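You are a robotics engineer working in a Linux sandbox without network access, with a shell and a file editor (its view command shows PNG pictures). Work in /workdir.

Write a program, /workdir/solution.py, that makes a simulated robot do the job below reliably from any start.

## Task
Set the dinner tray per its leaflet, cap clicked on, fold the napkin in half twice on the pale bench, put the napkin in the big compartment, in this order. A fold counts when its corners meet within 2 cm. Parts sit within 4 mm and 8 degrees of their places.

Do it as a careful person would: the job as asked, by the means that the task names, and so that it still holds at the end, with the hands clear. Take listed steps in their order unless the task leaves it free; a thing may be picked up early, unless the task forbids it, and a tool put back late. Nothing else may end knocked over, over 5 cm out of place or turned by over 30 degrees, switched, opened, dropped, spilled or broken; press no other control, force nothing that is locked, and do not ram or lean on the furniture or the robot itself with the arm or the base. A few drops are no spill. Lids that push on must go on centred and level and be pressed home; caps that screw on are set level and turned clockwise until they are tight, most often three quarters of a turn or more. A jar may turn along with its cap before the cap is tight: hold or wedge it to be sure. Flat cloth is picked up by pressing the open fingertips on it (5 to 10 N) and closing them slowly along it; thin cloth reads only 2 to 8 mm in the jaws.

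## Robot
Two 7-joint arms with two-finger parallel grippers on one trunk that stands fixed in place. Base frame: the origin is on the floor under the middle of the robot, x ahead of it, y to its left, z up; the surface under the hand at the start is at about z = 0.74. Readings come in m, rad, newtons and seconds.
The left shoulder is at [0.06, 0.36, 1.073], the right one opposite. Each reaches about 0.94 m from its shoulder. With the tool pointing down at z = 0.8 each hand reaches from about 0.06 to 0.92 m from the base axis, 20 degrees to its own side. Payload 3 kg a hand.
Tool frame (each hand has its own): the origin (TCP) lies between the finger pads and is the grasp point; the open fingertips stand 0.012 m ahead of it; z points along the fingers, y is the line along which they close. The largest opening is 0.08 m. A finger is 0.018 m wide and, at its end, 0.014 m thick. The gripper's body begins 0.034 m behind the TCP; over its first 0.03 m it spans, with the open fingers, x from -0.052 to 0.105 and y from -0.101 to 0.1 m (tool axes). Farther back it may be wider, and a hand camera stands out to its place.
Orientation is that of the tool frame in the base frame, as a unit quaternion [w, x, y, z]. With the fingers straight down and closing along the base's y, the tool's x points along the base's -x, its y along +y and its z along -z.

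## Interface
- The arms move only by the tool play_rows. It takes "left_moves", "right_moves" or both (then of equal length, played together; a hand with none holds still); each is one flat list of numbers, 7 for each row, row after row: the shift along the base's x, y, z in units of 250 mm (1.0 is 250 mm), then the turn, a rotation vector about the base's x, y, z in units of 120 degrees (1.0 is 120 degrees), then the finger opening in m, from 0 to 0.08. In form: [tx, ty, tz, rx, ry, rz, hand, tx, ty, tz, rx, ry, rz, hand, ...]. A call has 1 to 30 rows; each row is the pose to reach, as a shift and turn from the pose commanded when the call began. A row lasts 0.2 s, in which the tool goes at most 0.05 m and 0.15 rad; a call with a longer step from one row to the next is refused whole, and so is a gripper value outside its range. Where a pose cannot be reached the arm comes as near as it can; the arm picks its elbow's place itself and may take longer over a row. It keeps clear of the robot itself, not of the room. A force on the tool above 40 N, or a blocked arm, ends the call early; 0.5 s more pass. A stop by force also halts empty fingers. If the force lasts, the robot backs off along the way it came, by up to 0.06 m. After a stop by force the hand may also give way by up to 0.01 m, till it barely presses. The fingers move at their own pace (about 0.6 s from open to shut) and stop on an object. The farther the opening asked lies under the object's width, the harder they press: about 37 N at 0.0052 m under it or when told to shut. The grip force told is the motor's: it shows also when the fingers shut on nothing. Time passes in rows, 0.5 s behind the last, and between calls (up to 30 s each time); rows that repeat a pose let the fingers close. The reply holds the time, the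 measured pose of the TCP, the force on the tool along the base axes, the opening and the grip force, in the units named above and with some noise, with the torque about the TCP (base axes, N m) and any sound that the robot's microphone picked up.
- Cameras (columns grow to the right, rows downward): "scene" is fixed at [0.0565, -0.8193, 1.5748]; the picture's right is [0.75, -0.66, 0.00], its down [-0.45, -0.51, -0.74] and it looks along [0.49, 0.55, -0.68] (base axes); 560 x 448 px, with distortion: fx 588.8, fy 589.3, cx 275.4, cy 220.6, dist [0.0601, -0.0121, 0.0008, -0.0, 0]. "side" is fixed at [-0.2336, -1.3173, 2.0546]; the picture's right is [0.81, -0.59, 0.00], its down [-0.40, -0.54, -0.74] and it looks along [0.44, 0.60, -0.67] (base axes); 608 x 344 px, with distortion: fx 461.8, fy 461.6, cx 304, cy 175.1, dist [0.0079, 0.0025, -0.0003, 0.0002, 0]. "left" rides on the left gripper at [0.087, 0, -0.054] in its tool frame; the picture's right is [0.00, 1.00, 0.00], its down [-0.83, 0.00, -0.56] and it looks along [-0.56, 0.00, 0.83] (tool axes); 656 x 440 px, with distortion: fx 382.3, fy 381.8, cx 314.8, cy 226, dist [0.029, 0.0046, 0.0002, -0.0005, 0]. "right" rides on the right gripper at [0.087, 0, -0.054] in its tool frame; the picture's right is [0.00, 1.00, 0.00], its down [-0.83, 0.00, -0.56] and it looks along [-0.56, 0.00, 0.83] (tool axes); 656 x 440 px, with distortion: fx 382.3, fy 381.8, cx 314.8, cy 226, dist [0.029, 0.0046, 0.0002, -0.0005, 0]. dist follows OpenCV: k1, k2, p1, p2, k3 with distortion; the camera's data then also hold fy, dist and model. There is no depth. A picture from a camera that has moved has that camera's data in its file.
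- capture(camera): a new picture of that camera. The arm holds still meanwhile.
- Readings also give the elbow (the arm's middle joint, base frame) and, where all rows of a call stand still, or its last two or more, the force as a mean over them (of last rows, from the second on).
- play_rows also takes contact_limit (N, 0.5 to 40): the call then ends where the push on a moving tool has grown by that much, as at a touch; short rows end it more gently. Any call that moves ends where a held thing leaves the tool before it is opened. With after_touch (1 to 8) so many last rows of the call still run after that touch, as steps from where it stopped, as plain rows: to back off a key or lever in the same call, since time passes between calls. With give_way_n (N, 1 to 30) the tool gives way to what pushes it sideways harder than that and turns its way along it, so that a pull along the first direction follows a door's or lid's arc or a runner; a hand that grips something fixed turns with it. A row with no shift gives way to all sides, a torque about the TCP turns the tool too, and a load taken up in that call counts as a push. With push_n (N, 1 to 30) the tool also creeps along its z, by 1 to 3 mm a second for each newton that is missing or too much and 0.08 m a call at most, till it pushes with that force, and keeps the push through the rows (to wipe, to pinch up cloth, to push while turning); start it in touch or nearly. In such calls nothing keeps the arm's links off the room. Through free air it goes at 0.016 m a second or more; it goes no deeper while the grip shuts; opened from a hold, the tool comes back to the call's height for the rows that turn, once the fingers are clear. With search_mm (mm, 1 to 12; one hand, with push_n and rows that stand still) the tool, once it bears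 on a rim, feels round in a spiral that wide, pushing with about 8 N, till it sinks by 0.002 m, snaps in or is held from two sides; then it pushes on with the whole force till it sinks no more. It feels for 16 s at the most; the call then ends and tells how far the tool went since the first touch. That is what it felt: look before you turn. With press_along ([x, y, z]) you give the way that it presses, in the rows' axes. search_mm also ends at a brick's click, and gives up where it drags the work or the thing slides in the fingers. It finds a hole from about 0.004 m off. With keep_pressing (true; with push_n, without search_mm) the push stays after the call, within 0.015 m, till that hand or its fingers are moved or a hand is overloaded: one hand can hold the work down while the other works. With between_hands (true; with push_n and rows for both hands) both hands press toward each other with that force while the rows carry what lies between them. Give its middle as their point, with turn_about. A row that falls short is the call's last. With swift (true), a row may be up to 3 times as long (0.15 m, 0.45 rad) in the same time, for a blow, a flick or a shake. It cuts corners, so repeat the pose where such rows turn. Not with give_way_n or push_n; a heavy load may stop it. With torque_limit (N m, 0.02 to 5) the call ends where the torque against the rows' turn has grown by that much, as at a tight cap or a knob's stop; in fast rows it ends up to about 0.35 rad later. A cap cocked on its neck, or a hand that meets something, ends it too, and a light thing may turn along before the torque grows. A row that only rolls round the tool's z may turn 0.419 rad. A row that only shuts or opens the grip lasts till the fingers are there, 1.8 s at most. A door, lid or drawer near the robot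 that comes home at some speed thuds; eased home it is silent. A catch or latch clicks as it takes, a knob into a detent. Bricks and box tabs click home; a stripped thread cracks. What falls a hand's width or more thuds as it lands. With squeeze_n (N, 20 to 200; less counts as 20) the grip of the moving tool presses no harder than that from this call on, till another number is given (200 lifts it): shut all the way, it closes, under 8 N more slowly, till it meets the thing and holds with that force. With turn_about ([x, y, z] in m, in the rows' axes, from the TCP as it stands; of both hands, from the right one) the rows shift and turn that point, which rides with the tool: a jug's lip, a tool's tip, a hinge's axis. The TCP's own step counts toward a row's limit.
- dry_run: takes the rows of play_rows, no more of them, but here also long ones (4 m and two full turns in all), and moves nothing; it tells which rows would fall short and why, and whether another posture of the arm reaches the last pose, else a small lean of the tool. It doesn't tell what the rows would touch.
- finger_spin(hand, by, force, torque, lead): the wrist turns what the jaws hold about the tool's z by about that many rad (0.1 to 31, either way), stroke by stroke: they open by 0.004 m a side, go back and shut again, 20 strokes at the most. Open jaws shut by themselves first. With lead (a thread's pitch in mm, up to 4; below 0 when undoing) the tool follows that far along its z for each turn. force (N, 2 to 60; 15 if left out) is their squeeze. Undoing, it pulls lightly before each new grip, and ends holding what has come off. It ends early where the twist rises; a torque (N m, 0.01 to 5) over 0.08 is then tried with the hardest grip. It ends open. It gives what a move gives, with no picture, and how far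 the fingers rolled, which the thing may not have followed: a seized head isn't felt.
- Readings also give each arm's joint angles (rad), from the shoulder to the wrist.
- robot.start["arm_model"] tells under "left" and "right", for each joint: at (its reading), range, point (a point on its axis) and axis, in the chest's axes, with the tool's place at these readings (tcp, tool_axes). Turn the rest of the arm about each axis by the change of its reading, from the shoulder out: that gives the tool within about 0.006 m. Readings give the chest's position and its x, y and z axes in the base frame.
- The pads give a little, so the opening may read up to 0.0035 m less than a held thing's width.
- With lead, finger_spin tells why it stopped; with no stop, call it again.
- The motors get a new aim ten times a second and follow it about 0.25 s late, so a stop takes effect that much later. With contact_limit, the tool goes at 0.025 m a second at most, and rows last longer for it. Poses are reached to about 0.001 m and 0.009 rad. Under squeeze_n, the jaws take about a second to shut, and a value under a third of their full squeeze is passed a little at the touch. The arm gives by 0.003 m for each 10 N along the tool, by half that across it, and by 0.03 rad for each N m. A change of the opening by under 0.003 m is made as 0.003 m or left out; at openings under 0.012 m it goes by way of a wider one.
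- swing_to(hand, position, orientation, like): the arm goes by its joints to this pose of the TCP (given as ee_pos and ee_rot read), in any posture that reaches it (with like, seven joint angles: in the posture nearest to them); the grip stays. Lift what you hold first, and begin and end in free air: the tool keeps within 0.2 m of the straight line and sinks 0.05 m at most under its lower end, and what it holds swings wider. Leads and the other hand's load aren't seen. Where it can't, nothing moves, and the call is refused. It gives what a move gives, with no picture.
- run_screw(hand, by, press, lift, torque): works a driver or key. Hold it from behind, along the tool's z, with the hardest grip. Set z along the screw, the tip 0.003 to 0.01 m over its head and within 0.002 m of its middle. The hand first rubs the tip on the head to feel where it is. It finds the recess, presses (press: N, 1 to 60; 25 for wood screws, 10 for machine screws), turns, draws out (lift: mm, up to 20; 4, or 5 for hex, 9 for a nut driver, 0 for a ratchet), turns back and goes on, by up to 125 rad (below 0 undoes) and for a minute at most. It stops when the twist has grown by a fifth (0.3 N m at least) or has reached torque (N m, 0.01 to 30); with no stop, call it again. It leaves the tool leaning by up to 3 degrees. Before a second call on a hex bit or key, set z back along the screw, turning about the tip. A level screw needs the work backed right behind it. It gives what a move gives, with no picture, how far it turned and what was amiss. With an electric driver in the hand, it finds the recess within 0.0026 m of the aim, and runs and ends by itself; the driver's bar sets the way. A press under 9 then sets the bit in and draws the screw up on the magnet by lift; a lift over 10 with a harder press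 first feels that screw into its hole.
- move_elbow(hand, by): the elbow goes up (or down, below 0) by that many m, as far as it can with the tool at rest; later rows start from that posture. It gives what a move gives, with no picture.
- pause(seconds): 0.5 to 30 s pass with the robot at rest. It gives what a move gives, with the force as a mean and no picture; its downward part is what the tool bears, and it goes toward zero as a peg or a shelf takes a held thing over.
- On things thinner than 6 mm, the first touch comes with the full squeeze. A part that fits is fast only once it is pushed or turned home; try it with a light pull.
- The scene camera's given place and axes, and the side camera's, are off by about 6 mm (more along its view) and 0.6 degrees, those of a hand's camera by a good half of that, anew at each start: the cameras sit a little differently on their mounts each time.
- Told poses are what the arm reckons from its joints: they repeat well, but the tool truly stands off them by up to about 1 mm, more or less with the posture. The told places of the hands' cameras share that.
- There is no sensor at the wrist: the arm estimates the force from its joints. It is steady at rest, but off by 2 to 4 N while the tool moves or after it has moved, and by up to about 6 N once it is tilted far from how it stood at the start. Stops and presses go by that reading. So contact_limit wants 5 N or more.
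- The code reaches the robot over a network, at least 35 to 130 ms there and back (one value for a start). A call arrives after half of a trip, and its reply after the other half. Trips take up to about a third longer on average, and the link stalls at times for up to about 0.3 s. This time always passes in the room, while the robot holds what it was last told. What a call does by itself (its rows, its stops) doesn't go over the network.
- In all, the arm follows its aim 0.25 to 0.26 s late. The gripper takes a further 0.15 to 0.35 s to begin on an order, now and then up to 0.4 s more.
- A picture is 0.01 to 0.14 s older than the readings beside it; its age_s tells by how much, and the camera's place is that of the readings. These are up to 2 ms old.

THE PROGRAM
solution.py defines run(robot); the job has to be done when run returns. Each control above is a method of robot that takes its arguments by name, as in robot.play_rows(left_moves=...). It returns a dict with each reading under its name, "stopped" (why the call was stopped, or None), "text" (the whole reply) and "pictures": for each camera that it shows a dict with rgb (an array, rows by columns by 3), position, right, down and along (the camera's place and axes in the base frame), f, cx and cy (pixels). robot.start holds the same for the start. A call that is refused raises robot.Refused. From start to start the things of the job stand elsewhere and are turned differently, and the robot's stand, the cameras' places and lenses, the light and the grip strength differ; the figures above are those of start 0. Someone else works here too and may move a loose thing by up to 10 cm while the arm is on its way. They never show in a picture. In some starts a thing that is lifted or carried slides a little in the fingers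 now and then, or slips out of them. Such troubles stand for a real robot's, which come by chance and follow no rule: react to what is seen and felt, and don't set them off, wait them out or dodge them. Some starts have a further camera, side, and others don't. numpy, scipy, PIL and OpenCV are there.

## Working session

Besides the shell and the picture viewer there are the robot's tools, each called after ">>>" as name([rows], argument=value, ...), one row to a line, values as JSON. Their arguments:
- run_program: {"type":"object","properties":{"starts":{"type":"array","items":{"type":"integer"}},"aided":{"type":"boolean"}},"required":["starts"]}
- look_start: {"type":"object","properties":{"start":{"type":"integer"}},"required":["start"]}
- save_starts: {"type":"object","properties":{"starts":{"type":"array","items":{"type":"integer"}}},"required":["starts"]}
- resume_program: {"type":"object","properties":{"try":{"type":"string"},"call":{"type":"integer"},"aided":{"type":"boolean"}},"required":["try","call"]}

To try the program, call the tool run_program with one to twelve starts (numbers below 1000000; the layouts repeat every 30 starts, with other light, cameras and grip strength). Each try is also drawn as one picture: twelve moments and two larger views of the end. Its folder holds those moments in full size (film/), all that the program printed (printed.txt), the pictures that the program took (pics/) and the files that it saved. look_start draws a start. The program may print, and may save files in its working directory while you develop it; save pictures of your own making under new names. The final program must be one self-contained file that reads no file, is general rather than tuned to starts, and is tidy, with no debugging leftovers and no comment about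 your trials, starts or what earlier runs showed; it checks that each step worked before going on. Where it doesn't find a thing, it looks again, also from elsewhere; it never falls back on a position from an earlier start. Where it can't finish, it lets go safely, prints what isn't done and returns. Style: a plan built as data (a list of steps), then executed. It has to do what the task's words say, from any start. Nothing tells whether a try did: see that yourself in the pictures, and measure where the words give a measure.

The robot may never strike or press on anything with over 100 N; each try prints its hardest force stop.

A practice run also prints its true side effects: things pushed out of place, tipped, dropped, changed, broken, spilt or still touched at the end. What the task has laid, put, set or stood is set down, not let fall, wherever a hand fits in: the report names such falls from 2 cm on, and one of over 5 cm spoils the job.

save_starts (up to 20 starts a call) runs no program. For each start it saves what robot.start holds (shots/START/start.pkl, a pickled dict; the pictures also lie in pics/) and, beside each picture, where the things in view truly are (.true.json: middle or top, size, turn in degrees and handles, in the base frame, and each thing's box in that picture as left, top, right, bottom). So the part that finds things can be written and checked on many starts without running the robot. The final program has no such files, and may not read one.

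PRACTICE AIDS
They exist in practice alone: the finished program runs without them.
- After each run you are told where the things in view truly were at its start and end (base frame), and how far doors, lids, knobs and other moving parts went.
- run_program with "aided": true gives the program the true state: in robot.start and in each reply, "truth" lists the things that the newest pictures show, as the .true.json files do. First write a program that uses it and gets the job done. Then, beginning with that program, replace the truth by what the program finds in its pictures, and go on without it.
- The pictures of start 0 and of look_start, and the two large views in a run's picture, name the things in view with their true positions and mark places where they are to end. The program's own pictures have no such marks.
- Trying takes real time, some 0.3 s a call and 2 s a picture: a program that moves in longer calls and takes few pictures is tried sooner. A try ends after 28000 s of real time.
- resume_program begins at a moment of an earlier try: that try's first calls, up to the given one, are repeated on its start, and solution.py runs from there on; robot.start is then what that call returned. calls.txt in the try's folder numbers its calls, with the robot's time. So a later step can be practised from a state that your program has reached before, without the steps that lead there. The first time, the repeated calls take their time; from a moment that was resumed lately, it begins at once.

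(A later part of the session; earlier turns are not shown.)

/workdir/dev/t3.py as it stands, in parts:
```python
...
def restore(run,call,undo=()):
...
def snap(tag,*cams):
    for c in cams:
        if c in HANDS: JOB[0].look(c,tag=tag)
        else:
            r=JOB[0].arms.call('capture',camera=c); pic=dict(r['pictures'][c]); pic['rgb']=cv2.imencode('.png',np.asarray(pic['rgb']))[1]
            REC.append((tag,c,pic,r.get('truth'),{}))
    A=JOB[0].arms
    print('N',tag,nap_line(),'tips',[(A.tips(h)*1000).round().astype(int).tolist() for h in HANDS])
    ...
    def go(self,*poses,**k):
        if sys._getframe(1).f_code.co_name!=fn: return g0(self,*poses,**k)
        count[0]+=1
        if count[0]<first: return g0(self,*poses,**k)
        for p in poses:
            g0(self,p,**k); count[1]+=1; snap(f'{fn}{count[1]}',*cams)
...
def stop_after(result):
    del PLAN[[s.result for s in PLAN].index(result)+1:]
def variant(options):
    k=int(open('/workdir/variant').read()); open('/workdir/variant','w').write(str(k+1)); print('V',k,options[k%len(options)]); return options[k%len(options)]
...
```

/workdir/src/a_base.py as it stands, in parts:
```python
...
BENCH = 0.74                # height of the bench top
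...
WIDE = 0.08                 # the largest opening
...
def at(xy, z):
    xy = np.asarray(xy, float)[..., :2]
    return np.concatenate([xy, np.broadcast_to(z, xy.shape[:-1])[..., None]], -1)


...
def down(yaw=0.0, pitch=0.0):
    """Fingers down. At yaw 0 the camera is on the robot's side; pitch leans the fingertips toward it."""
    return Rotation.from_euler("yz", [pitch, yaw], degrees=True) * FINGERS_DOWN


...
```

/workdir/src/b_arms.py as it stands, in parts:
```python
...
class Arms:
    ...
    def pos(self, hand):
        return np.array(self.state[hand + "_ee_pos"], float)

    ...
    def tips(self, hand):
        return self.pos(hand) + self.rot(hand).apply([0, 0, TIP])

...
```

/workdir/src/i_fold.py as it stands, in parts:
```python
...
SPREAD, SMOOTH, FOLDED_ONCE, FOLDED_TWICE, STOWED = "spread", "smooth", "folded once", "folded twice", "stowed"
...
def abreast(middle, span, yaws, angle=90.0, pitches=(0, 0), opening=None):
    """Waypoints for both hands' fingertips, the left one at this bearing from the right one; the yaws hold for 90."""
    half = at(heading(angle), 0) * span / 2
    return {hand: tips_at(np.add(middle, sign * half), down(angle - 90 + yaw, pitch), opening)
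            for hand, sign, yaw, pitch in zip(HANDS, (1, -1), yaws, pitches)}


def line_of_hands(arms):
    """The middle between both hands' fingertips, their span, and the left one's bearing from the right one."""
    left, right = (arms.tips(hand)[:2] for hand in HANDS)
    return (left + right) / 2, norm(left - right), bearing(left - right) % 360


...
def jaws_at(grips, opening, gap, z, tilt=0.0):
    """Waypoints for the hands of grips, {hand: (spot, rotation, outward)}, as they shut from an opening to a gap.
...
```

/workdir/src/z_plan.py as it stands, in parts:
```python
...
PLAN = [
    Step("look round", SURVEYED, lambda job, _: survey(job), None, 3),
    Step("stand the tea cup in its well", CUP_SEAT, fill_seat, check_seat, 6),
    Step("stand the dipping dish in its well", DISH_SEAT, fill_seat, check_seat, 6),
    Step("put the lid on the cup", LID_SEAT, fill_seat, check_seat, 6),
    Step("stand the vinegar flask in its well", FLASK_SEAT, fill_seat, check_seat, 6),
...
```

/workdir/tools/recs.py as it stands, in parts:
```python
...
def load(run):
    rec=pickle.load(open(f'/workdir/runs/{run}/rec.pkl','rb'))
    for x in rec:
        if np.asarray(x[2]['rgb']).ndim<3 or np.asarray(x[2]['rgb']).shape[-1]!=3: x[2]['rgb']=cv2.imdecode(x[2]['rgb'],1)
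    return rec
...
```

```bash
cd /workdir && cat src/f_job.py dev/t2.py dev/t3.py dev/x.py
```

```text
# ---------------------------------------------------------------- what is known of the scene

class Job:
    def __init__(self, robot):
        self.arms = Arms(robot)
        self.mount = {hand: np.zeros(6) for hand in HANDS}
        self.cast = {}
        self.done = set()       # the results that have been checked and still hold
        self.edge = None        # x of the bench's front edge
        self.leaflet = self.tray = self.prep = None         # poses (x, y, yaw)
        self.loose = {part: [] for part in PARTS}           # poses (middle, tilt, yaw) of parts yet to be set
        self.offsets = {}       # for each filled seat, how far its part stands off it
        self.in_vain = []       # poses at which a closer look showed nothing
        self.lost_at = None     # where the right hand was when a step last failed
        self.napkin = None      # where the napkin was last seen or laid
        self.cloth = None       # how it lay at the last check

    def look(self, hand, waypoint=None):
        if waypoint is not None:
            self.arms.travel(**{hand: waypoint})
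        picture = self.arms.call("capture", camera=hand)["pictures"][hand]
        if hand not in self.cast:
            self.cast[hand] = View(picture).colour_cast()
        return View(picture, self.mount[hand], self.cast[hand], self.arms.opening(hand))

    def seat_pose(self, seat):
        """The pose of the part that sits, or is to sit, in a seat."""
        xy = placed(np.add(seat.spot, self.offsets.get(seat, self.offsets.get(seat.under, 0))), self.tray)
        if seat.part is STICK:
            return np.r_[xy, seat.foot + STICK.radius, 90, self.tray[2] + 90]
        return np.r_[xy, seat.foot + seat.part.height / 2, 0, 0]

    def floor(self, xy, margin=0.0):
        """The height of the bench and the trays at these points, with all that is raised widened by a margin."""
        z = np.full(xy.shape[:-1], BENCH)
        for pose, relief in ((self.prep, PREP_RELIEF), (self.tray, TRAY_RELIEF)):
            local = seen_from(xy, pose)
            for middle, size, height, raised in relief:
                z[np.all(np.abs(local - middle) < np.divide(size, 2) + raised * margin, -1)] = height
        return z

    def heights(self, xy, margin, without=None):
        """The same with the leaflet and the parts, but for the one at the pose given."""
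        behind, aside = np.moveaxis(seen_from(xy, self.leaflet), -1, 0)
        facing = np.abs(aside + LEAFLET_WIDTH / 2) < LEAFLET_WIDTH / 2 + margin
        z = np.maximum(self.floor(xy, margin), BENCH + facing * np.minimum((behind + margin) * LEAFLET_RISE, LEAFLET_HEIGHT))
        things = [(part, pose) for part, poses in self.loose.items() for pose in poses if pose is not without]
        for part, pose in things + [(seat.part, self.seat_pose(seat)) for seat in self.offsets]:
            upright, lying = np.abs(heading(pose[3]))
            along, across = np.abs(np.moveaxis(seen_from(xy, pose[[0, 1, 4]]), -1, 0))
            near = np.hypot(np.maximum(along - lying * part.height / 2, 0), across) < part.radius + margin
            z = np.maximum(z, near * (pose[2] + upright * part.height / 2 + lying * part.radius))
        return z

    def lowest(self, xy, yaw, underside, margin, without=None):
        """The lowest TCP height at which an upright hand, with these points as its underside, touches nothing."""
        return np.max(self.heights(placed(underside, (xy[0], xy[1], yaw)), margin, without) - underside[:, 2])


def hand_underside(opening):
    """Points of the fingers, knuckles, body and camera of an upright hand at yaw 0, from its TCP."""
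    boxes = ((-0.010, 0.010, opening / 2 + 0.015, -TIP), (-0.014, 0.014, opening / 2 + 0.024, 0.012),
             (-0.032, 0.032, 0.101, 0.034), (-0.107, 0.0, 0.024, 0.034))
    faces = [np.meshgrid(np.linspace(near, far, math.ceil((far - near) / 0.007) + 1),
                         np.linspace(-half, half, math.ceil(half / 0.0035) + 1), z) for near, far, half, z in boxes]
    return np.concatenate([np.stack(face, -1).reshape(-1, 3) for face in faces])


def let_go(job):
    """Sets down whatever the hands hold, and takes them up."""
    arms = job.arms
    job.lost_at = arms.pos("right")[:2]
    for hand in HANDS:
        if arms.holds(hand):
            arms.move(hand, (at(arms.pos(hand), BENCH + TIP + 0.004),), speed=0.025, contact_limit=6)
            arms.move(hand, (None, None, min(WIDE, arms.opening(hand) + 0.012)))
    for hand in HANDS:
        if arms.pos(hand)[2] < SAFE_HEIGHT - 0.01:
            outward = unit(arms.pos(hand)[:2] - SHOULDER[hand])
            arms.rise(hand, 0.04)
            arms.move(hand, (at(arms.pos(hand)[:2] + 0.01 * outward, SAFE_HEIGHT),))


# ---------------------------------------------------------------- the first look round

AHEAD_OF_RIGHT = ((0.56, -0.50), (0.60, -0.25), (0.60, -0.68), (0.52, 0.0))
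PARKED = {"left": (np.array([0.45, 0.45, 1.08]), down(0), WIDE), "right": (np.array([0.50, -0.54, 1.07]), down(0), WIDE)}


def look_down_on(job, xy, height=0.30, pitch=15.0, turn=0.0):
    """A picture of a spot by the right hand's camera, from as near as that hand gets."""
    away = np.asarray(xy[:2]) - SHOULDER["right"]
    spot = SHOULDER["right"] + unit(away) * np.clip(norm(away), 0.38, 0.66)
    return job.look("right", looking_at(spot, height, np.clip(bearing(away) - 15, 0, 30) + turn, pitch))


def search_tray(job, spots, colour, size, height, pitch):
    """Looks at spot after spot till a tray shows whole; gives its rough pose and the picture."""
    for spot in spots:
        for _ in range(2):
            view = look_down_on(job, spot, height, pitch)
            pose, whole = find_box(view, colour(view), size, TRAY_TOP, spot)
            if whole:
                return pose, view
            if pose is None:
                break
            spot = pose[:2] + np.clip(2 * (pose[:2] - spot), -0.04, 0.04)
    raise Failed("a tray is nowhere to be seen")


def find_dinner_tray(job):
    rough, view = search_tray(job, AHEAD_OF_RIGHT, tray_colour, TRAY_SIZE, 0.45, 34)
    job.tray = fit_tray([view], rough, job.mount["right"], 0)[0]
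    return view


def survey(job):
    """Finds the trays, the bench's edge and the leaflet, and how the right camera sits on its mount."""
    job.arms.travel(left=PARKED["left"])
    views = [find_dinner_tray(job)]
    for yaw, z in ((-60, 0.94), (30, 0.94), (120, 0.94), (120, 0.86), (30, 0.86), (-60, 0.86)):
        job.arms.go({"right": (at(placed((-0.03, 0), job.tray), z), down(yaw))})
        views.append(job.look("right"))
    tray, mount, traced = fit_tray(views, job.tray, np.zeros(6), 1)
    if traced < 0.55:
        raise Failed("the dinner tray did not keep still")
    job.tray, job.mount["right"] = tray, mount
    job.leaflet = job.edge = None
    for y in (-0.2, -0.3, -0.1):
        if job.leaflet is None:
            job.leaflet = find_leaflet(job.look("right", looking_at((0.72, y), 0.40, 0, 8)))
        if job.edge is None:
            job.edge = find_bench_edge(job.look("right", looking_at((0.44, y), 0.30, 0, 34)), y)
    if job.leaflet is None or job.edge is None:
        raise Failed("the leaflet or the bench's edge is not to be seen")
    rough, view = search_tray(job, ((0.47, 0.08), (0.50, -0.12), (0.58, 0.1)), prep_colour, PREP_SIZE, 0.36, 15)
    job.prep = fit_prep_tray(view, rough)
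    note_parts(job, view)
    job.done.add(SURVEYED)


def note_truth(tag,part,pose,score=None):
    ts=[t for t in SPY[0].truth or [] if part.name in t['name'] and (part is not CUP or 'lid' not in t['name'])]
    if not ts: print('T',tag,part.name,pose,score); return
    t=min(ts,key=lambda t:norm(pose[:3]-t['centre'])); print('T',tag,part.name,'err',((pose[:3]-t['centre'])*1000).round(1),'tilt',round(pose[3],1),t['tilt'],'yaw',round(pose[4]),score and round(score,2))
def spy(name,after):
    f=globals()[name]
    def g(*a,**k):
        r=f(*a,**k); after(r,*a,**k); return r
    globals()[name]=g
spy('measure',lambda r,job,part,*a: note_truth('measure',part,r) if r is not None else print('T measure none',part.name))
spy('find_lying',lambda r,*a: print('T   lying',[(p.round(3),round(float(s),2)) for p,s in r]))
spy('find_part',lambda r,view,part,m,tilt: sys._getframe(2).f_code.co_name!='parts_in' and print('T   close',tilt,[(round(p[3]),round(float(s),2)) for p,s in r[:3]]))
spy('parts_in',lambda r,job,view,part,tilt: print('T found',part.name,tilt,[round(float(s),2) for _,s in r]) if tilt and part is not STICK or not r or r[-1][1]<.6 else 0)
spy('survey',lambda r,job: print('T survey',job.tray,job.prep,job.leaflet,job.edge,job.mount['right']))
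def nap():
    t=[t for t in SPY[0].truth or [] if t['name']=='napkin']
    return (np.array(t[0]['own_corners']),t[0]) if t else (None,None)
def nap_line():
    C,t=nap()
    if C is None: return 'no truth'
    d=lambda i,j: round(1000*norm(C[i]-C[j]))
    return f"{(C*1000).round().astype(int).tolist()} open {t['lies_open']} d01 {d(0,1)} d23 {d(2,3)} d03 {d(0,3)} d12 {d(1,2)} d02 {d(0,2)} d13 {d(1,3)}".replace(', ',',')
_ci=Cloth.__init__
def _cloth(self,*a,**k):
    _ci(self,*a,**k)
    print('C',sys._getframe(2).f_code.co_name,self.whole,f'{self.area/NAPKIN**2:.3f}',(self.corners*1000).round().astype(int).tolist(),[round(1000*v) for v in self.sides]); print('N',nap_line())
Cloth.__init__=_cloth
spy('pinch',lambda r,arms,grips,*a,**k: print('P',[(h,arms.opening(h),arms.state[h+'_grasp_force']) for h in grips]))
spy('left_sees',lambda r,*a: print('C left sees',r))
_attempt=attempt
def attempt(job,action,step):
    print('STEP',step.what,action.__name__,'call',SPY[0].n); _attempt(job,action,step)
    if action is check_seat: print('T offsets',{s.part.name:(o*1000).round(1).tolist() for s,o in job.offsets.items()},job.tray)
run=harness(run)
# tracing of cloth moves and state dumps; use after dev/t2.py
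STATES={}
_attempt2=attempt
def attempt(job,action,step):
    _attempt2(job,action,step)
    STATES[SPY[0].n]=pickle.dumps({k:(v if k!='cloth' or v is None else dict(vars(v),points=v.points[::7],view=getattr(v.view,'index',None))) for k,v in vars(job).items() if k in('mount','cast','edge','leaflet','tray','prep','napkin','cloth')}|{'done':[s.what for s in PLAN if s.result in job.done]})
    pickle.dump(STATES,open('states.pkl','wb'))
def restore(run,call,undo=()):
    S=pickle.load(open(f'/workdir/runs/{run}/states.pkl','rb')); d=pickle.loads(S[max(k for k in S if k<=call)]); i0=Job.__init__
    def init(self,robot):
        i0(self,robot)
        for k,v in d.items():
            if k=='cloth' and v is not None: c=Cloth.__new__(Cloth); vars(c).update(v); v=c; c.view=old_view(run,c.view) if vars(c).get('view') is not None else None
            if k=='done': v={s.result for s in PLAN if s.what in v and s.result not in undo}
            setattr(self,k,v)
        for st in PLAN[1:8]: self.offsets[st.result]=np.zeros(2)
        for h in HANDS:
            if self.arms.opening(h)<0.013: self.arms.grip[h]=0.0
        JOB[0]=self
    Job.__init__=init
JOB=[None]
_ji=Job.__init__
def _jinit(self,robot): _ji(self,robot); JOB[0]=self
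Job.__init__=_jinit
def snap(tag,*cams):
    for c in cams:
        if c in HANDS: JOB[0].look(c,tag=tag)
        else:
            r=JOB[0].arms.call('capture',camera=c); pic=dict(r['pictures'][c]); pic['rgb']=cv2.imencode('.png',np.asarray(pic['rgb']))[1]
            REC.append((tag,c,pic,r.get('truth'),{}))
    A=JOB[0].arms
    print('N',tag,nap_line(),'tips',[(A.tips(h)*1000).round().astype(int).tolist() for h in HANDS])
def trace(fn,first,cams):
    """plays the go() calls of function fn pose by pose from its first-th go on, with pictures"""
    g0=Arms.go; count=[0,0]
    def go(self,*poses,**k):
        if sys._getframe(1).f_code.co_name!=fn: return g0(self,*poses,**k)
        count[0]+=1
        if count[0]<first: return g0(self,*poses,**k)
        for p in poses:
            g0(self,p,**k); count[1]+=1; snap(f'{fn}{count[1]}',*cams)
    Arms.go=go
def stop_after(result):
    del PLAN[[s.result for s in PLAN].index(result)+1:]
def variant(options):
    k=int(open('/workdir/variant').read()); open('/workdir/variant','w').write(str(k+1)); print('V',k,options[k%len(options)]); return options[k%len(options)]
def true_corners(job):
    C,_=nap(); job.cloth.corners=C[:,:2].copy()
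def before(name,f):
    """runs f(job) before the step function name"""
    for i,s in enumerate(PLAN):
        if s.act.__name__==name:
            def g(job,r,a=s.act): f(job); a(job,r)
            g.__name__=name; PLAN[i]=s._replace(act=g)
def old_view(run,i):
    x=pickle.load(open(f'/workdir/runs/{run}/rec.pkl','rb'))[i]
    return View(dict(x[2],rgb=cv2.imdecode(x[2]['rgb'],1)),x[4]['mount'],x[4]['cast'],x[4][x[1]+'_opening'])
preset(7)
```

```bash
cd /workdir && cat tools/sum.py tools/vec.py tools/show.py tools/zoom.py tools/scene.py tools/build.sh; ls runs | tail -20
```

```text
import sys,re,glob
for pre in sys.argv[1:]:
  for d in sorted(glob.glob(f'/workdir/runs/{pre}*/log.txt'),key=lambda d:int(d.split('start')[-1].split('/')[0])):
    out=[]; step=''; last=None; C=''
    L=open(d).read().split('\n')
    def flush():
        if last and step.startswith('check'):
            g=dict(re.findall(r'(d\d\d|open) ([\d.]+)',last)); s=step[6:]
            if s in('spread','smooth'): out.append(f"{s[:2]} {g['open']}/{C}")
            elif s=='fold_once': out.append(f"F1 {g['d01']},{g['d23']}")
            else: out.append(f"{'F2' if s=='fold_twice' else 'END' if s=='stowed' else s} {g['d01']},{g['d23']}|{g['d03']},{g['d12']}|{g['d02']},{g['d13']}")
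    for l in L:
        if l.startswith('STEP'): flush(); step=l.split(' call')[0].split()[-1]; last=None
        elif l.startswith('N [['): last=l
        elif l.startswith('C ') and len(l.split())>3: C=l.split()[3][1:4]
        elif l.startswith('V '): out.append(l)
        elif l.startswith('P '): pass
        elif re.match(r'[a-z].*: |Not done|[A-Za-z]*Error',l): flush(); last=None; out.append('!'+(step+':'+l.split(': ',1)[-1])[:70])
    flush()
    print(d.split('/')[-2].replace('start','s'),'; '.join(out))
import sys,re,glob
import numpy as np
for pre in sys.argv[1:]:
  for d in sorted(glob.glob(f'/workdir/runs/{pre}*/log.txt'),key=lambda d:int(d.split('start')[-1].split('/')[0])):
    out={}; step=''
    for l in open(d):
        if l.startswith('STEP'): step=l.split(' call')[0].split()[-1]
        elif l.startswith('N [[') and step in('check_fold_once','check_fold_twice','check_stowed'):
            C=np.array(eval(l.split()[1])); out[step[6:]]=str((C[1:]-C[0]).tolist() if step!='check_fold_once' else [(C[1]-C[0]).tolist(),(C[2]-C[3]).tolist()]).replace(' ','')
    print(d.split('/')[-2].replace('start','s'),*out.values())
import sys,pickle; sys.path.insert(0,'/workdir/tools')
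from recs import *
from montage import montage
exec(source('z'))
# show.py cols scale run:tag ...
ims=[];labs=[]
for a in sys.argv[3:]:
    r,rx=a.split(':')
    for i,x in enumerate(load(r)):
        if re.fullmatch(rx,x[0]) or re.fullmatch(rx,str(i)):
            im=np.asarray(x[2]['rgb'])[...,::-1].astype(float); im=np.clip(im*235/np.percentile(im,99),0,255).astype(np.uint8).copy()
            v=View(x[2],x[4].get('mount',np.zeros(6)))
            for t in x[3] or []:
                if t['name']=='napkin':
                    for k,p in enumerate(v.project(np.array(t['own_corners']))):
                        p=tuple(int(c) for c in p); cv2.circle(im,p,3,(255,0,255),-1); cv2.putText(im,str(k),(p[0]+4,p[1]-4+12*(k%2)),0,.55,(200,0,0),2)
            ims.append(im); labs.append(r.replace('start','s')+f' {i} '+x[0])
montage(ims,'/workdir/view/out.png',int(sys.argv[1]),float(sys.argv[2]),labs)
import sys; sys.path.insert(0,'/workdir/tools')
from recs import *
from montage import montage
exec(source('z'))
# zoom.py cols half(mm) scale corner(s) run:regex ...   (top view round true corners)
cols,half,sc=int(sys.argv[1]),float(sys.argv[2])/1000,float(sys.argv[3]); ims=[];labs=[]
for a in sys.argv[5:]:
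    r,rx=a.split(':')
    for i,x in enumerate(load(r)):
        if not(re.fullmatch(rx,x[0]) or re.fullmatch(rx,str(i))): continue
        t=[t for t in x[3] or [] if t['name']=='napkin']
        if not t: continue
        C=np.array(t[0]['own_corners']); v=View(x[2],x[4].get('mount',np.zeros(6)))
        im0=np.asarray(x[2]['rgb'])[...,::-1].astype(float); im0=np.clip(im0*235/np.percentile(im0,99),0,255).astype(np.uint8)
        for k in sys.argv[4]:
            m=C.mean(0)[:2] if k=='m' else C[int(k),:2]+0.4*half*unit(np.array(t[0]['centre'][:2])-C[int(k),:2])
            s=np.arange(half,-half,-0.001/sc); X,Y=np.meshgrid(m[0]+s,m[1]+s,indexing='ij')
            uv=v.project(np.stack([X,Y,0*X+.743],-1)).astype(np.float32); im=cv2.remap(im0,uv[...,0],uv[...,1],cv2.INTER_CUBIC)
            for j,c in enumerate(C):
                p=v.on_plane(v.project(c),.743)[0]; q=(int((m[1]+half-p[1])*1000*sc),int((m[0]+half-p[0])*1000*sc))
                cv2.circle(im,q,2,[(255,0,0),(0,0,255),(0,140,0),(255,0,255)][j],-1)
            ims.append(im); labs.append(r.replace('start','s')+f' {i} c{k}')
montage(ims,'/workdir/view/out.png',cols,1.0,labs)
import sys; sys.path.insert(0,'/workdir/tools')
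from recs import *
from montage import montage
exec(source('z'))
# scene.py cols halfpx scale run:regex   (crops round the napkin)
cols,h,sc=int(sys.argv[1]),int(sys.argv[2]),float(sys.argv[3]); ims=[];labs=[]
for a in sys.argv[4:]:
    r,rx=a.split(':')
    for i,x in enumerate(load(r)):
        if x[1] in HANDS or not(re.fullmatch(rx,x[0]) or re.fullmatch(rx,str(i))): continue
        t=[t for t in x[3] or [] if t['name']=='napkin']
        if not t: continue
        v=View(x[2]); P=v.project(np.array(t[0]['own_corners'])); im=np.asarray(x[2]['rgb'])[...,::-1].copy()
        for j,p in enumerate(P): cv2.circle(im,tuple(int(c) for c in p),2,[(255,0,0),(0,0,255),(0,140,0),(255,0,255)][j],-1)
        u,w=((P.max(0)+P.min(0))/2).astype(int); im=np.pad(im,((h,h),(h,h),(0,0)))[max(w,0):max(w,0)+2*h,max(u,0):max(u,0)+2*h]
        ims.append(cv2.resize(im,None,fx=sc,fy=sc,interpolation=cv2.INTER_CUBIC)); labs.append(f'{i} {x[0]}')
montage(ims,'/workdir/view/out.png',cols,1.0,labs)
#!/bin/bash
# build.sh [dev harness file]: concatenates src into solution.py
cd /workdir; cat src/[a-z]_*.py > solution.py
[ -n "$1" ] && cat dev/harness.py "$@" >> solution.py
python3 -m pyflakes solution.py 2>/dev/null; python3 -c "import ast;ast.parse(open('solution.py').read())"
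093_start20
094_start12
094_start17
094_start20
094_start22
094_start23
094_start9
095_start20
096_start12
097_start12
098_start9
099_start9
100_start9
101_start9
102_start17
102_start20
102_start22
102_start23
102_start24
102_start25
```

```bash
cd /workdir && python3 tools/sum.py 088 089 090 094 102; python3 tools/vec.py 088 089 090 094 102; python3 - <<'E'
import pickle
R=pickle.load(open('/workdir/runs/094_start9/rec.pkl','rb'))
for x in R[-3:]:
    print(x[0],[t for t in x[3] if t['name']=='napkin'])
E
```

```text
088_s2 sp 0.92/.86; sm 0.97/.92; F1 17,10; F2 16,4|9,17|9,20; END 14,5|7,13|9,17
088_s9 sp 0.94/.88; sm 0.98/.91; !check_fold_once:it found no way there; nothing moved; !check_fold_once:fold the napkin in half; fold it in half again; put th
088_s10 sp 0.93/.87; sm 1.0/.93; F1 15,6; F2 11,6|17,18|17,21; END 11,3|21,20|19,23
088_s12 sp 0.9/.85; sm 0.98/.92; F1 38,12; F2 33,18|14,28|17,30; END 29,23|15,30|22,24
088_s13 sp 0.95/.89; sm 1.0/.94; F1 11,6; F2 11,11|17,17|13,22; END 10,3|21,19|19,22
088_s14 sp 0.92/.87; sm 0.99/.92; F1 11,10; F2 10,9|16,19|19,20; END 6,8|17,18|18,19
089_s9 sp 0.87/.81; sm 0.95/.88; sm 0.95/.86; !check_smooth:smooth the napkin; fold the napkin in half; fold it in ha
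089_s12 !spread:stopped in row 3 (right hand): the held thing left the tool; th; !check_spread:the napkin is nowhere to be seen; !check_spread:spread the napkin on the bench; smooth the napkin; fold t
089_s20 sp 0.84/.79; sm 0.93/.87; sm 0.99/.93; F1 9,7; F2 8,177|14,166|172,16; END 5,178|20,169|171,23
090_s9 sp 0.94/.88; sm 0.98/.93; sm 0.99/.90; sm 0.99/.92; sm 0.99/.93; !check_smooth:smooth the napkin; fold the napkin in half; fold it in ha
090_s12 !spread:stopped in row 3 (right hand): the held thing left the tool; th; !check_spread:the napkin is nowhere to be seen; !spread:the napkin is nowhere to be seen; !check_spread:the napkin is nowhere to be seen; !check_spread:spread the napkin on the bench; smooth the napkin; fold t
090_s17 sp 0.9/.84; sm 0.95/.90; !smooth:stopped in row 10 (right hand): the force on the tool passed it; sm 0.99/.92; sm 0.95/.89; sm 0.98/.92; !check_smooth:smooth the napkin; fold the napkin in half; fold it in ha
090_s18 sp 0.93/.88; sm 0.98/.92; sm 1.0/.94; F1 9,8; F2 6,11|16,18|15,21; END 4,11|18,16|14,20
090_s19 sp 0.82/.78; !smooth:stopped in row 10 (right hand): the force on the tool passed it; sm 0.9/.84; !smooth:stopped in row 10 (right hand): the force on the tool passed it; sm 0.93/.87; !smooth:stopped in row 10 (right hand): the force on the tool passed it; sm 0.94/.88; sm 0.97/.91; !check_smooth:smooth the napkin; fold the napkin in half; fold it in ha
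090_s21 sp 0.93/.86; sm 1.0/.93; F1 9,8; F2 10,169|53,197|207,46; END 6,175|55,212|218,49
094_s9 sp 0.93/.87; sm 0.99/.94; F1 13,8; F2 14,5|20,19|17,23; END 11,7|18,17|14,22
094_s12 sp 0.92/.87; sm 0.99/.92; F1 12,8; !fold_twice:the left arm fell short; F2 12,8|303,312|308,308; F2 13,7|8,13|14,13; END 8,6|16,12|17,14
094_s17 !spread:the right arm fell short; !check_spread:the napkin is nowhere to be seen; !spread:the napkin is nowhere to be seen; !check_spread:the napkin is nowhere to be seen; !check_spread:spread the napkin on the bench; smooth the napkin; fold t
094_s20 sp 0.87/.81; sm 0.93/.86; sm 0.94/.86; sm 0.92/.82; sm 0.85/.74; !check_smooth:smooth the napkin; fold the napkin in half; fold it in ha
094_s22 !spread:the right arm fell short; !check_spread:the napkin is nowhere to be seen; !spread:the napkin is nowhere to be seen; !check_spread:the napkin is nowhere to be seen; !check_spread:spread the napkin on the bench; smooth the napkin; fold t
094_s23 !spread:stopped in row 5 (right hand): the force on the tool passed its; !check_spread:the napkin is nowhere to be seen; !spread:the napkin is nowhere to be seen; !check_spread:the napkin is nowhere to be seen; !check_spread:spread the napkin on the bench; smooth the napkin; fold t
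102_s17 sp 0.88/.83; sm 0.95/.89; sm 0.96/.89; sm 0.91/.81; sm 0.76/.65; !check_smooth:smooth the napkin; fold the napkin in half; fold it in ha
102_s20 sp 0.96/.90; sm 1.0/.94; !check_fold_once:the left arm fell short; !check_fold_once:fold the napkin in half; fold it in half again; put th
102_s22 sp 0.94/.87; sm 0.98/.92; F1 7,9; F2 7,9|21,21|26,17; END 6,10|26,26|30,24
102_s23 sp 0.93/.87; sm 1.0/.94; F1 6,10; F2 5,57|32,32|33,29; END 3,60|37,33|34,34
102_s24 sp 0.88/.83; sm 0.92/.87; sm 0.92/.87; sm 0.9/.81; sm 0.72/.63; !check_smooth:smooth the napkin; fold the napkin in half; fold it in ha
102_s25 sp 0.92/.87; sm 0.99/.94; F1 12,9; F2 13,19|19,16|13,22; END 8,14|19,13|8,23
088_s2 [[4,-16,5],[5,-9,-1]] [[5,-15,0],[0,-2,9],[-2,2,9]] [[9,-11,0],[-1,-6,6],[-4,-2,6]]
088_s9
088_s10 [[9,-6,-10],[1,-6,-1]] [[4,-9,-4],[-11,-12,5],[-15,-8,4]] [[5,-7,-7],[-14,-12,-2],[-17,-12,-2]]
088_s12 [[6,-37,3],[-1,-12,-1]] [[-4,-33,-1],[11,-11,6],[-6,-6,11]] [[-1,-29,-1],[19,-8,7],[-3,-9,12]]
088_s13 [[6,-9,0],[2,-6,-1]] [[3,-11,0],[-9,-4,9],[-17,-2,2]] [[4,-9,0],[-14,-11,6],[-17,-11,6]]
088_s14 [[4,-10,0],[6,-8,-1]] [[4,-9,0],[-7,-10,15],[-11,-3,11]] [[4,-5,-1],[-9,-13,8],[-14,-8,5]]
089_s9
089_s12
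089_s20 [[4,-6,-6],[0,-7,-1]] [[2,-7,-4],[102,-139,5],[-13,-4,1]] [[3,0,-4],[130,-110,14],[-17,-11,-1]]
090_s9
090_s12
090_s17
090_s18 [[7,-5,0],[3,-7,-1]] [[4,-5,0],[-11,-1,10],[-16,0,0]] [[2,-3,0],[-11,0,9],[-18,0,0]]
090_s19
090_s21 [[6,-7,0],[2,-8,-1]] [[6,-8,0],[128,-162,8],[52,-11,4]] [[5,-4,0],[163,-144,13],[54,-7,4]]
094_s9 [[6,-12,1],[3,-7,-1]] [[4,-13,0],[-2,-4,16],[-7,-4,18]] [[7,-9,0],[-4,-5,12],[-11,-7,12]]
094_s12 [[-4,-11,0],[5,-6,-1]] [[2,-11,-6],[7,-10,6],[2,-5,6]] [[6,-5,0],[6,-12,10],[1,-10,12]]
094_s17
094_s20
094_s22
094_s23
102_s17
102_s20
102_s22 [[3,-6,0],[4,-8,-1]] [[3,-6,0],[19,-15,10],[13,-9,14]] [[5,-3,0],[10,-27,9],[3,-22,14]]
102_s23 [[2,-3,-5],[4,-9,-1]] [[-1,-5,-2],[30,-14,0],[-26,-16,8]] [[-1,-3,-1],[28,-19,0],[-32,-18,0]]
102_s24
102_s25 [[7,-10,1],[3,-8,-1]] [[4,-12,0],[9,-1,10],[-9,-4,16]] [[6,-6,0],[-1,1,8],[-13,-3,13]]
left_sees [{'name': 'napkin', 'centre': [0.559, -0.145, 0.769], 'corners': [[0.473, -0.056, 0.741], [0.479, -0.215, 0.755], [0.622, -0.224, 0.74], [0.622, -0.065, 0.748]], 'top_z': 0.854, 'own_corners': [[0.473, -0.056, 0.741], [0.477, -0.069, 0.743], [0.556, -0.083, 0.831], [0.556, -0.077, 0.833]], 'lies_open': 0.25}]
see_napkin [{'name': 'napkin', 'centre': [0.541, -0.139, 0.744], 'corners': [[0.447, -0.214, 0.743], [0.616, -0.224, 0.754], [0.623, -0.065, 0.743], [0.466, -0.059, 0.759]], 'top_z': 0.759, 'own_corners': [[0.473, -0.055, 0.741], [0.477, -0.068, 0.741], [0.471, -0.059, 0.757], [0.466, -0.059, 0.759]], 'lies_open': 0.28}]
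see_napkin [{'name': 'napkin', 'centre': [0.573, -0.529, 0.751], 'corners': [[0.481, -0.465, 0.758], [0.503, -0.621, 0.746], [0.654, -0.587, 0.759], [0.643, -0.449, 0.748]], 'top_z': 0.78, 'own_corners': [[0.492, -0.458, 0.746], [0.499, -0.467, 0.746], [0.488, -0.463, 0.758], [0.481, -0.465, 0.758]], 'lies_open': 0.26}]
```

```bash
cd /workdir && cat dev/harness.py; grep -h STEP runs/102_start23/log.txt; tail -32 runs/102_start23/calls.txt | cut -c1-150; for s in 22 25; do grep STEP runs/102_start$s/log.txt | grep -E "fold_twice"; done; python3 -c "import mujoco" 2>&1 | tail -1
```

```text
# ================= dev harness
import sys,pickle,time,os,traceback
sys.path.insert(0,'/workdir/dev')
from dbg import Spy, quiet, start_no
REC=[]; SPY=[None]
def truth(name):
    return [t for t in SPY[0].truth or [] if t['name']==name]
_look=Job.look
def _rec_look(self,hand,waypoint=None,tag=None):
    v=_look(self,hand,waypoint); r=SPY[0]; f=sys._getframe(1)
    tag=tag or f.f_code.co_name
    pic=dict(r.pic['pictures'][hand]); pic['rgb']=cv2.imencode('.png',np.asarray(pic['rgb']))[1]
    REC.append((tag,hand,pic,r.pic.get('truth'),dict({k:v for k,v in r.last.items() if k.startswith(('left','right'))},call=r.n,mount=self.mount[hand],cast=self.cast[hand])))
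    print('LOOK',len(REC)-1,tag,hand)
    v.truth=r.pic.get('truth'); v.index=len(REC)-1
    return v
Job.look=_rec_look
def harness(body):
    def run(robot):
        quiet(); SPY[0]=Spy(robot)
        try: body(SPY[0])
        except Exception: print(traceback.format_exc())
        finally: pickle.dump(REC,open('rec.pkl','wb'))
    return run
def preset(n):
    """marks the first n seats as done after the survey"""
    s0=globals()['survey']
    def s(job):
        job.tray=None
        s0(job)
        for st in PLAN[1:1+n]: job.offsets[st.result]=np.zeros(2); job.done.add(st.result); job.loose[st.result.part]=[]
    globals()['survey']=s
STEP look round <lambda> call 0
STEP spread the napkin on the bench spread call 23
STEP spread the napkin on the bench check_spread call 44
STEP smooth the napkin smooth call 49
STEP smooth the napkin check_smooth call 56
STEP fold the napkin in half fold_once call 59
STEP fold the napkin in half check_fold_once call 68
STEP fold it in half again fold_twice call 72
STEP fold it in half again check_fold_twice call 87
STEP put the napkin in the big compartment stow call 90
STEP put the napkin in the big compartment check_stowed call 98
69 158.8 s play_rows
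70 163.0 s play_rows
71 165.5 s play_rows
72 165.6 s capture
73 169.9 s play_rows
74 171.4 s play_rows
75 171.4 s capture
76 173.5 s play_rows
77 174.5 s play_rows
78 179.5 s play_rows
79 180.5 s play_rows
80 182.2 s play_rows
81 182.3 s capture
82 187.0 s play_rows
83 187.0 s capture
84 189.2 s play_rows
85 191.0 s play_rows
86 196.6 s play_rows
87 197.9 s play_rows
88 201.7 s play_rows
89 205.8 s play_rows
90 205.9 s capture
91 208.3 s play_rows
92 210.5 s play_rows
93 211.6 s play_rows
94 216.7 s play_rows
95 218.2 s play_rows
96 219.6 s play_rows
97 225.9 s play_rows
98 229.1 s play_rows
99 231.6 s play_rows
100 231.6 s capture
STEP fold it in half again fold_twice call 72
STEP fold it in half again check_fold_twice call 87
STEP fold it in half again fold_twice call 71
STEP fold it in half again check_fold_twice call 86
```

```bash
cd /workdir && cat > dev/x.py <<'E'
RUN=variant(['102_start23','102_start25','102_start22'])
restore(RUN,75); stop_after(FOLDED_TWICE)
def iron(arms, hand, end, outward, yaw, z, tag, lean=0):
    grips = {hand: (end - outward * WIDE / 2, down(yaw, lean), outward)}
    arms.go(*[jaws_at(grips, WIDE, 0.014, h) for h in (BENCH + 0.045, z)], speed=0.08); snap(tag+'down','left')
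    for part in ((0.022,0.03,0.038,0.046),(0.054,0.062,0.07,0.08,0.08,0.08)):
        arms.go(*[jaws_at(grips, WIDE, gap, z) for gap in part]); snap(tag+str(part[-1]),'left'); print('F',arms.state['left_contact_force'])
    arms.go(jaws_at(grips, WIDE, WIDE, BENCH+0.045), speed=0.08); snap(tag+'up','left')
def f(job,_):
    arms=job.arms
    middle, span, angle = line_of_hands(arms)
    def held(xy, z, gap=None, s=span): return abreast(at(xy, z), s, (-90,90), 90, (-14,-14), gap)
    end=arms.tips('left')[:2]-(0.063,0)
    snap('held','left')
    arms.go(*[held(middle, 0.775, 0.05)] * 4); snap('open','left')
    arms.go(held(middle+(0.02,0), 0.80), speed=0.08); snap('off','left')
    arms.go({'right':(arms.pos('right')+(0.02,-0.1,0.12),)})
    iron(arms,'left',end+(0.008,0.004),np.array([-1.,0]),-90,0.745,'a')
    iron(arms,'left',end+(-0.012,0.004),np.array([-1.,0]),-90,0.745,'b')
PLAN[-1]=PLAN[-1]._replace(act=f,tries=1)
E
echo 0 > variant; tools/build.sh dev/t2.py dev/t3.py dev/x.py
```

```text
(no output)
```

>>> resume_program(try="102_start23", call=84, aided=true)

```text
start 23: the program ran to its end; ended at 214 s after 25 calls; force stops 0; side effects: none; picture: runs/103_start23/film.png
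truly, at the start (base frame, m): tea cup middle [0.437, 0.182, 0.78], turned -88.0 degrees; dipping dish middle [0.44, 0.1, 0.757], turned -88.0 degrees; vinegar flask middle [0.442, 0.024, 0.779], turned -88.0 degrees; tea cup lid middle [0.516, 0.144, 0.758], turned -88.0 degrees; walnut chopstick middle [0.351, 0.099, 0.759], turned -88.0 degrees; walnut chopstick middle [0.385, 0.1, 0.759], turned -88.0 degrees; flask cap middle [0.519, 0.054, 0.754], turned -88.0 degrees; napkin middle [0.672, 0.265, 0.757], its own corners [[0.613, 0.327, 0.741], [0.594, 0.187, 0.741], [0.751, 0.199, 0.741], [0.734, 0.344, 0.741]], 25% lying open; pale bench top [0.696, -0.25, 0.74], turned -90.0 degrees; big compartment top [0.576, -0.525, 0.745], turned -90.0 degrees; grey prep tray middle [0.443, 0.102, 0.748], turned -88.0 degrees; dinner tray leaflet middle [0.871, -0.22, 0.873], turned -102.0 degrees; bamboo peg middle [0.553, 0.525, 0.791], turned -90.0 degrees; bamboo peg middle [0.509, 0.525, 0.791], turned -90.0 degrees; bamboo peg middle [0.597, 0.525, 0.791], turned -90.0 degrees; bamboo peg middle [0.465, 0.525, 0.791], turned -90.0 degrees
truly, at the end (base frame, m): tea cup middle [0.437, 0.182, 0.78], turned -88.0 degrees; dipping dish middle [0.44, 0.1, 0.757], turned -88.0 degrees; vinegar flask middle [0.442, 0.024, 0.779], turned -88.0 degrees; tea cup lid middle [0.516, 0.144, 0.758], turned -88.0 degrees; walnut chopstick middle [0.351, 0.099, 0.759], turned -88.0 degrees; walnut chopstick middle [0.385, 0.1, 0.759], turned -88.0 degrees; flask cap middle [0.519, 0.054, 0.754], turned -88.0 degrees; napkin middle [0.508, -0.147, 0.744], its own corners [[0.435, -0.071, 0.742], [0.436, -0.075, 0.741], [0.434, -0.09, 0.753], [0.415, -0.089, 0.757]], 28%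 lying open; pale bench top [0.696, -0.25, 0.74], turned -90.0 degrees; big compartment top [0.576, -0.525, 0.745], turned -90.0 degrees; bamboo peg middle [0.465, 0.525, 0.791], turned -90.0 degrees; bamboo peg middle [0.509, 0.525, 0.791], turned -90.0 degrees; bamboo peg middle [0.465, 0.57, 0.791], turned -90.0 degrees; bamboo peg middle [0.553, 0.525, 0.791], turned -90.0 degrees; bamboo peg middle [0.509, 0.57, 0.791], turned -90.0 degrees; bamboo peg middle [0.553, 0.57, 0.791], turned -90.0 degrees
V 0 102_start23
```

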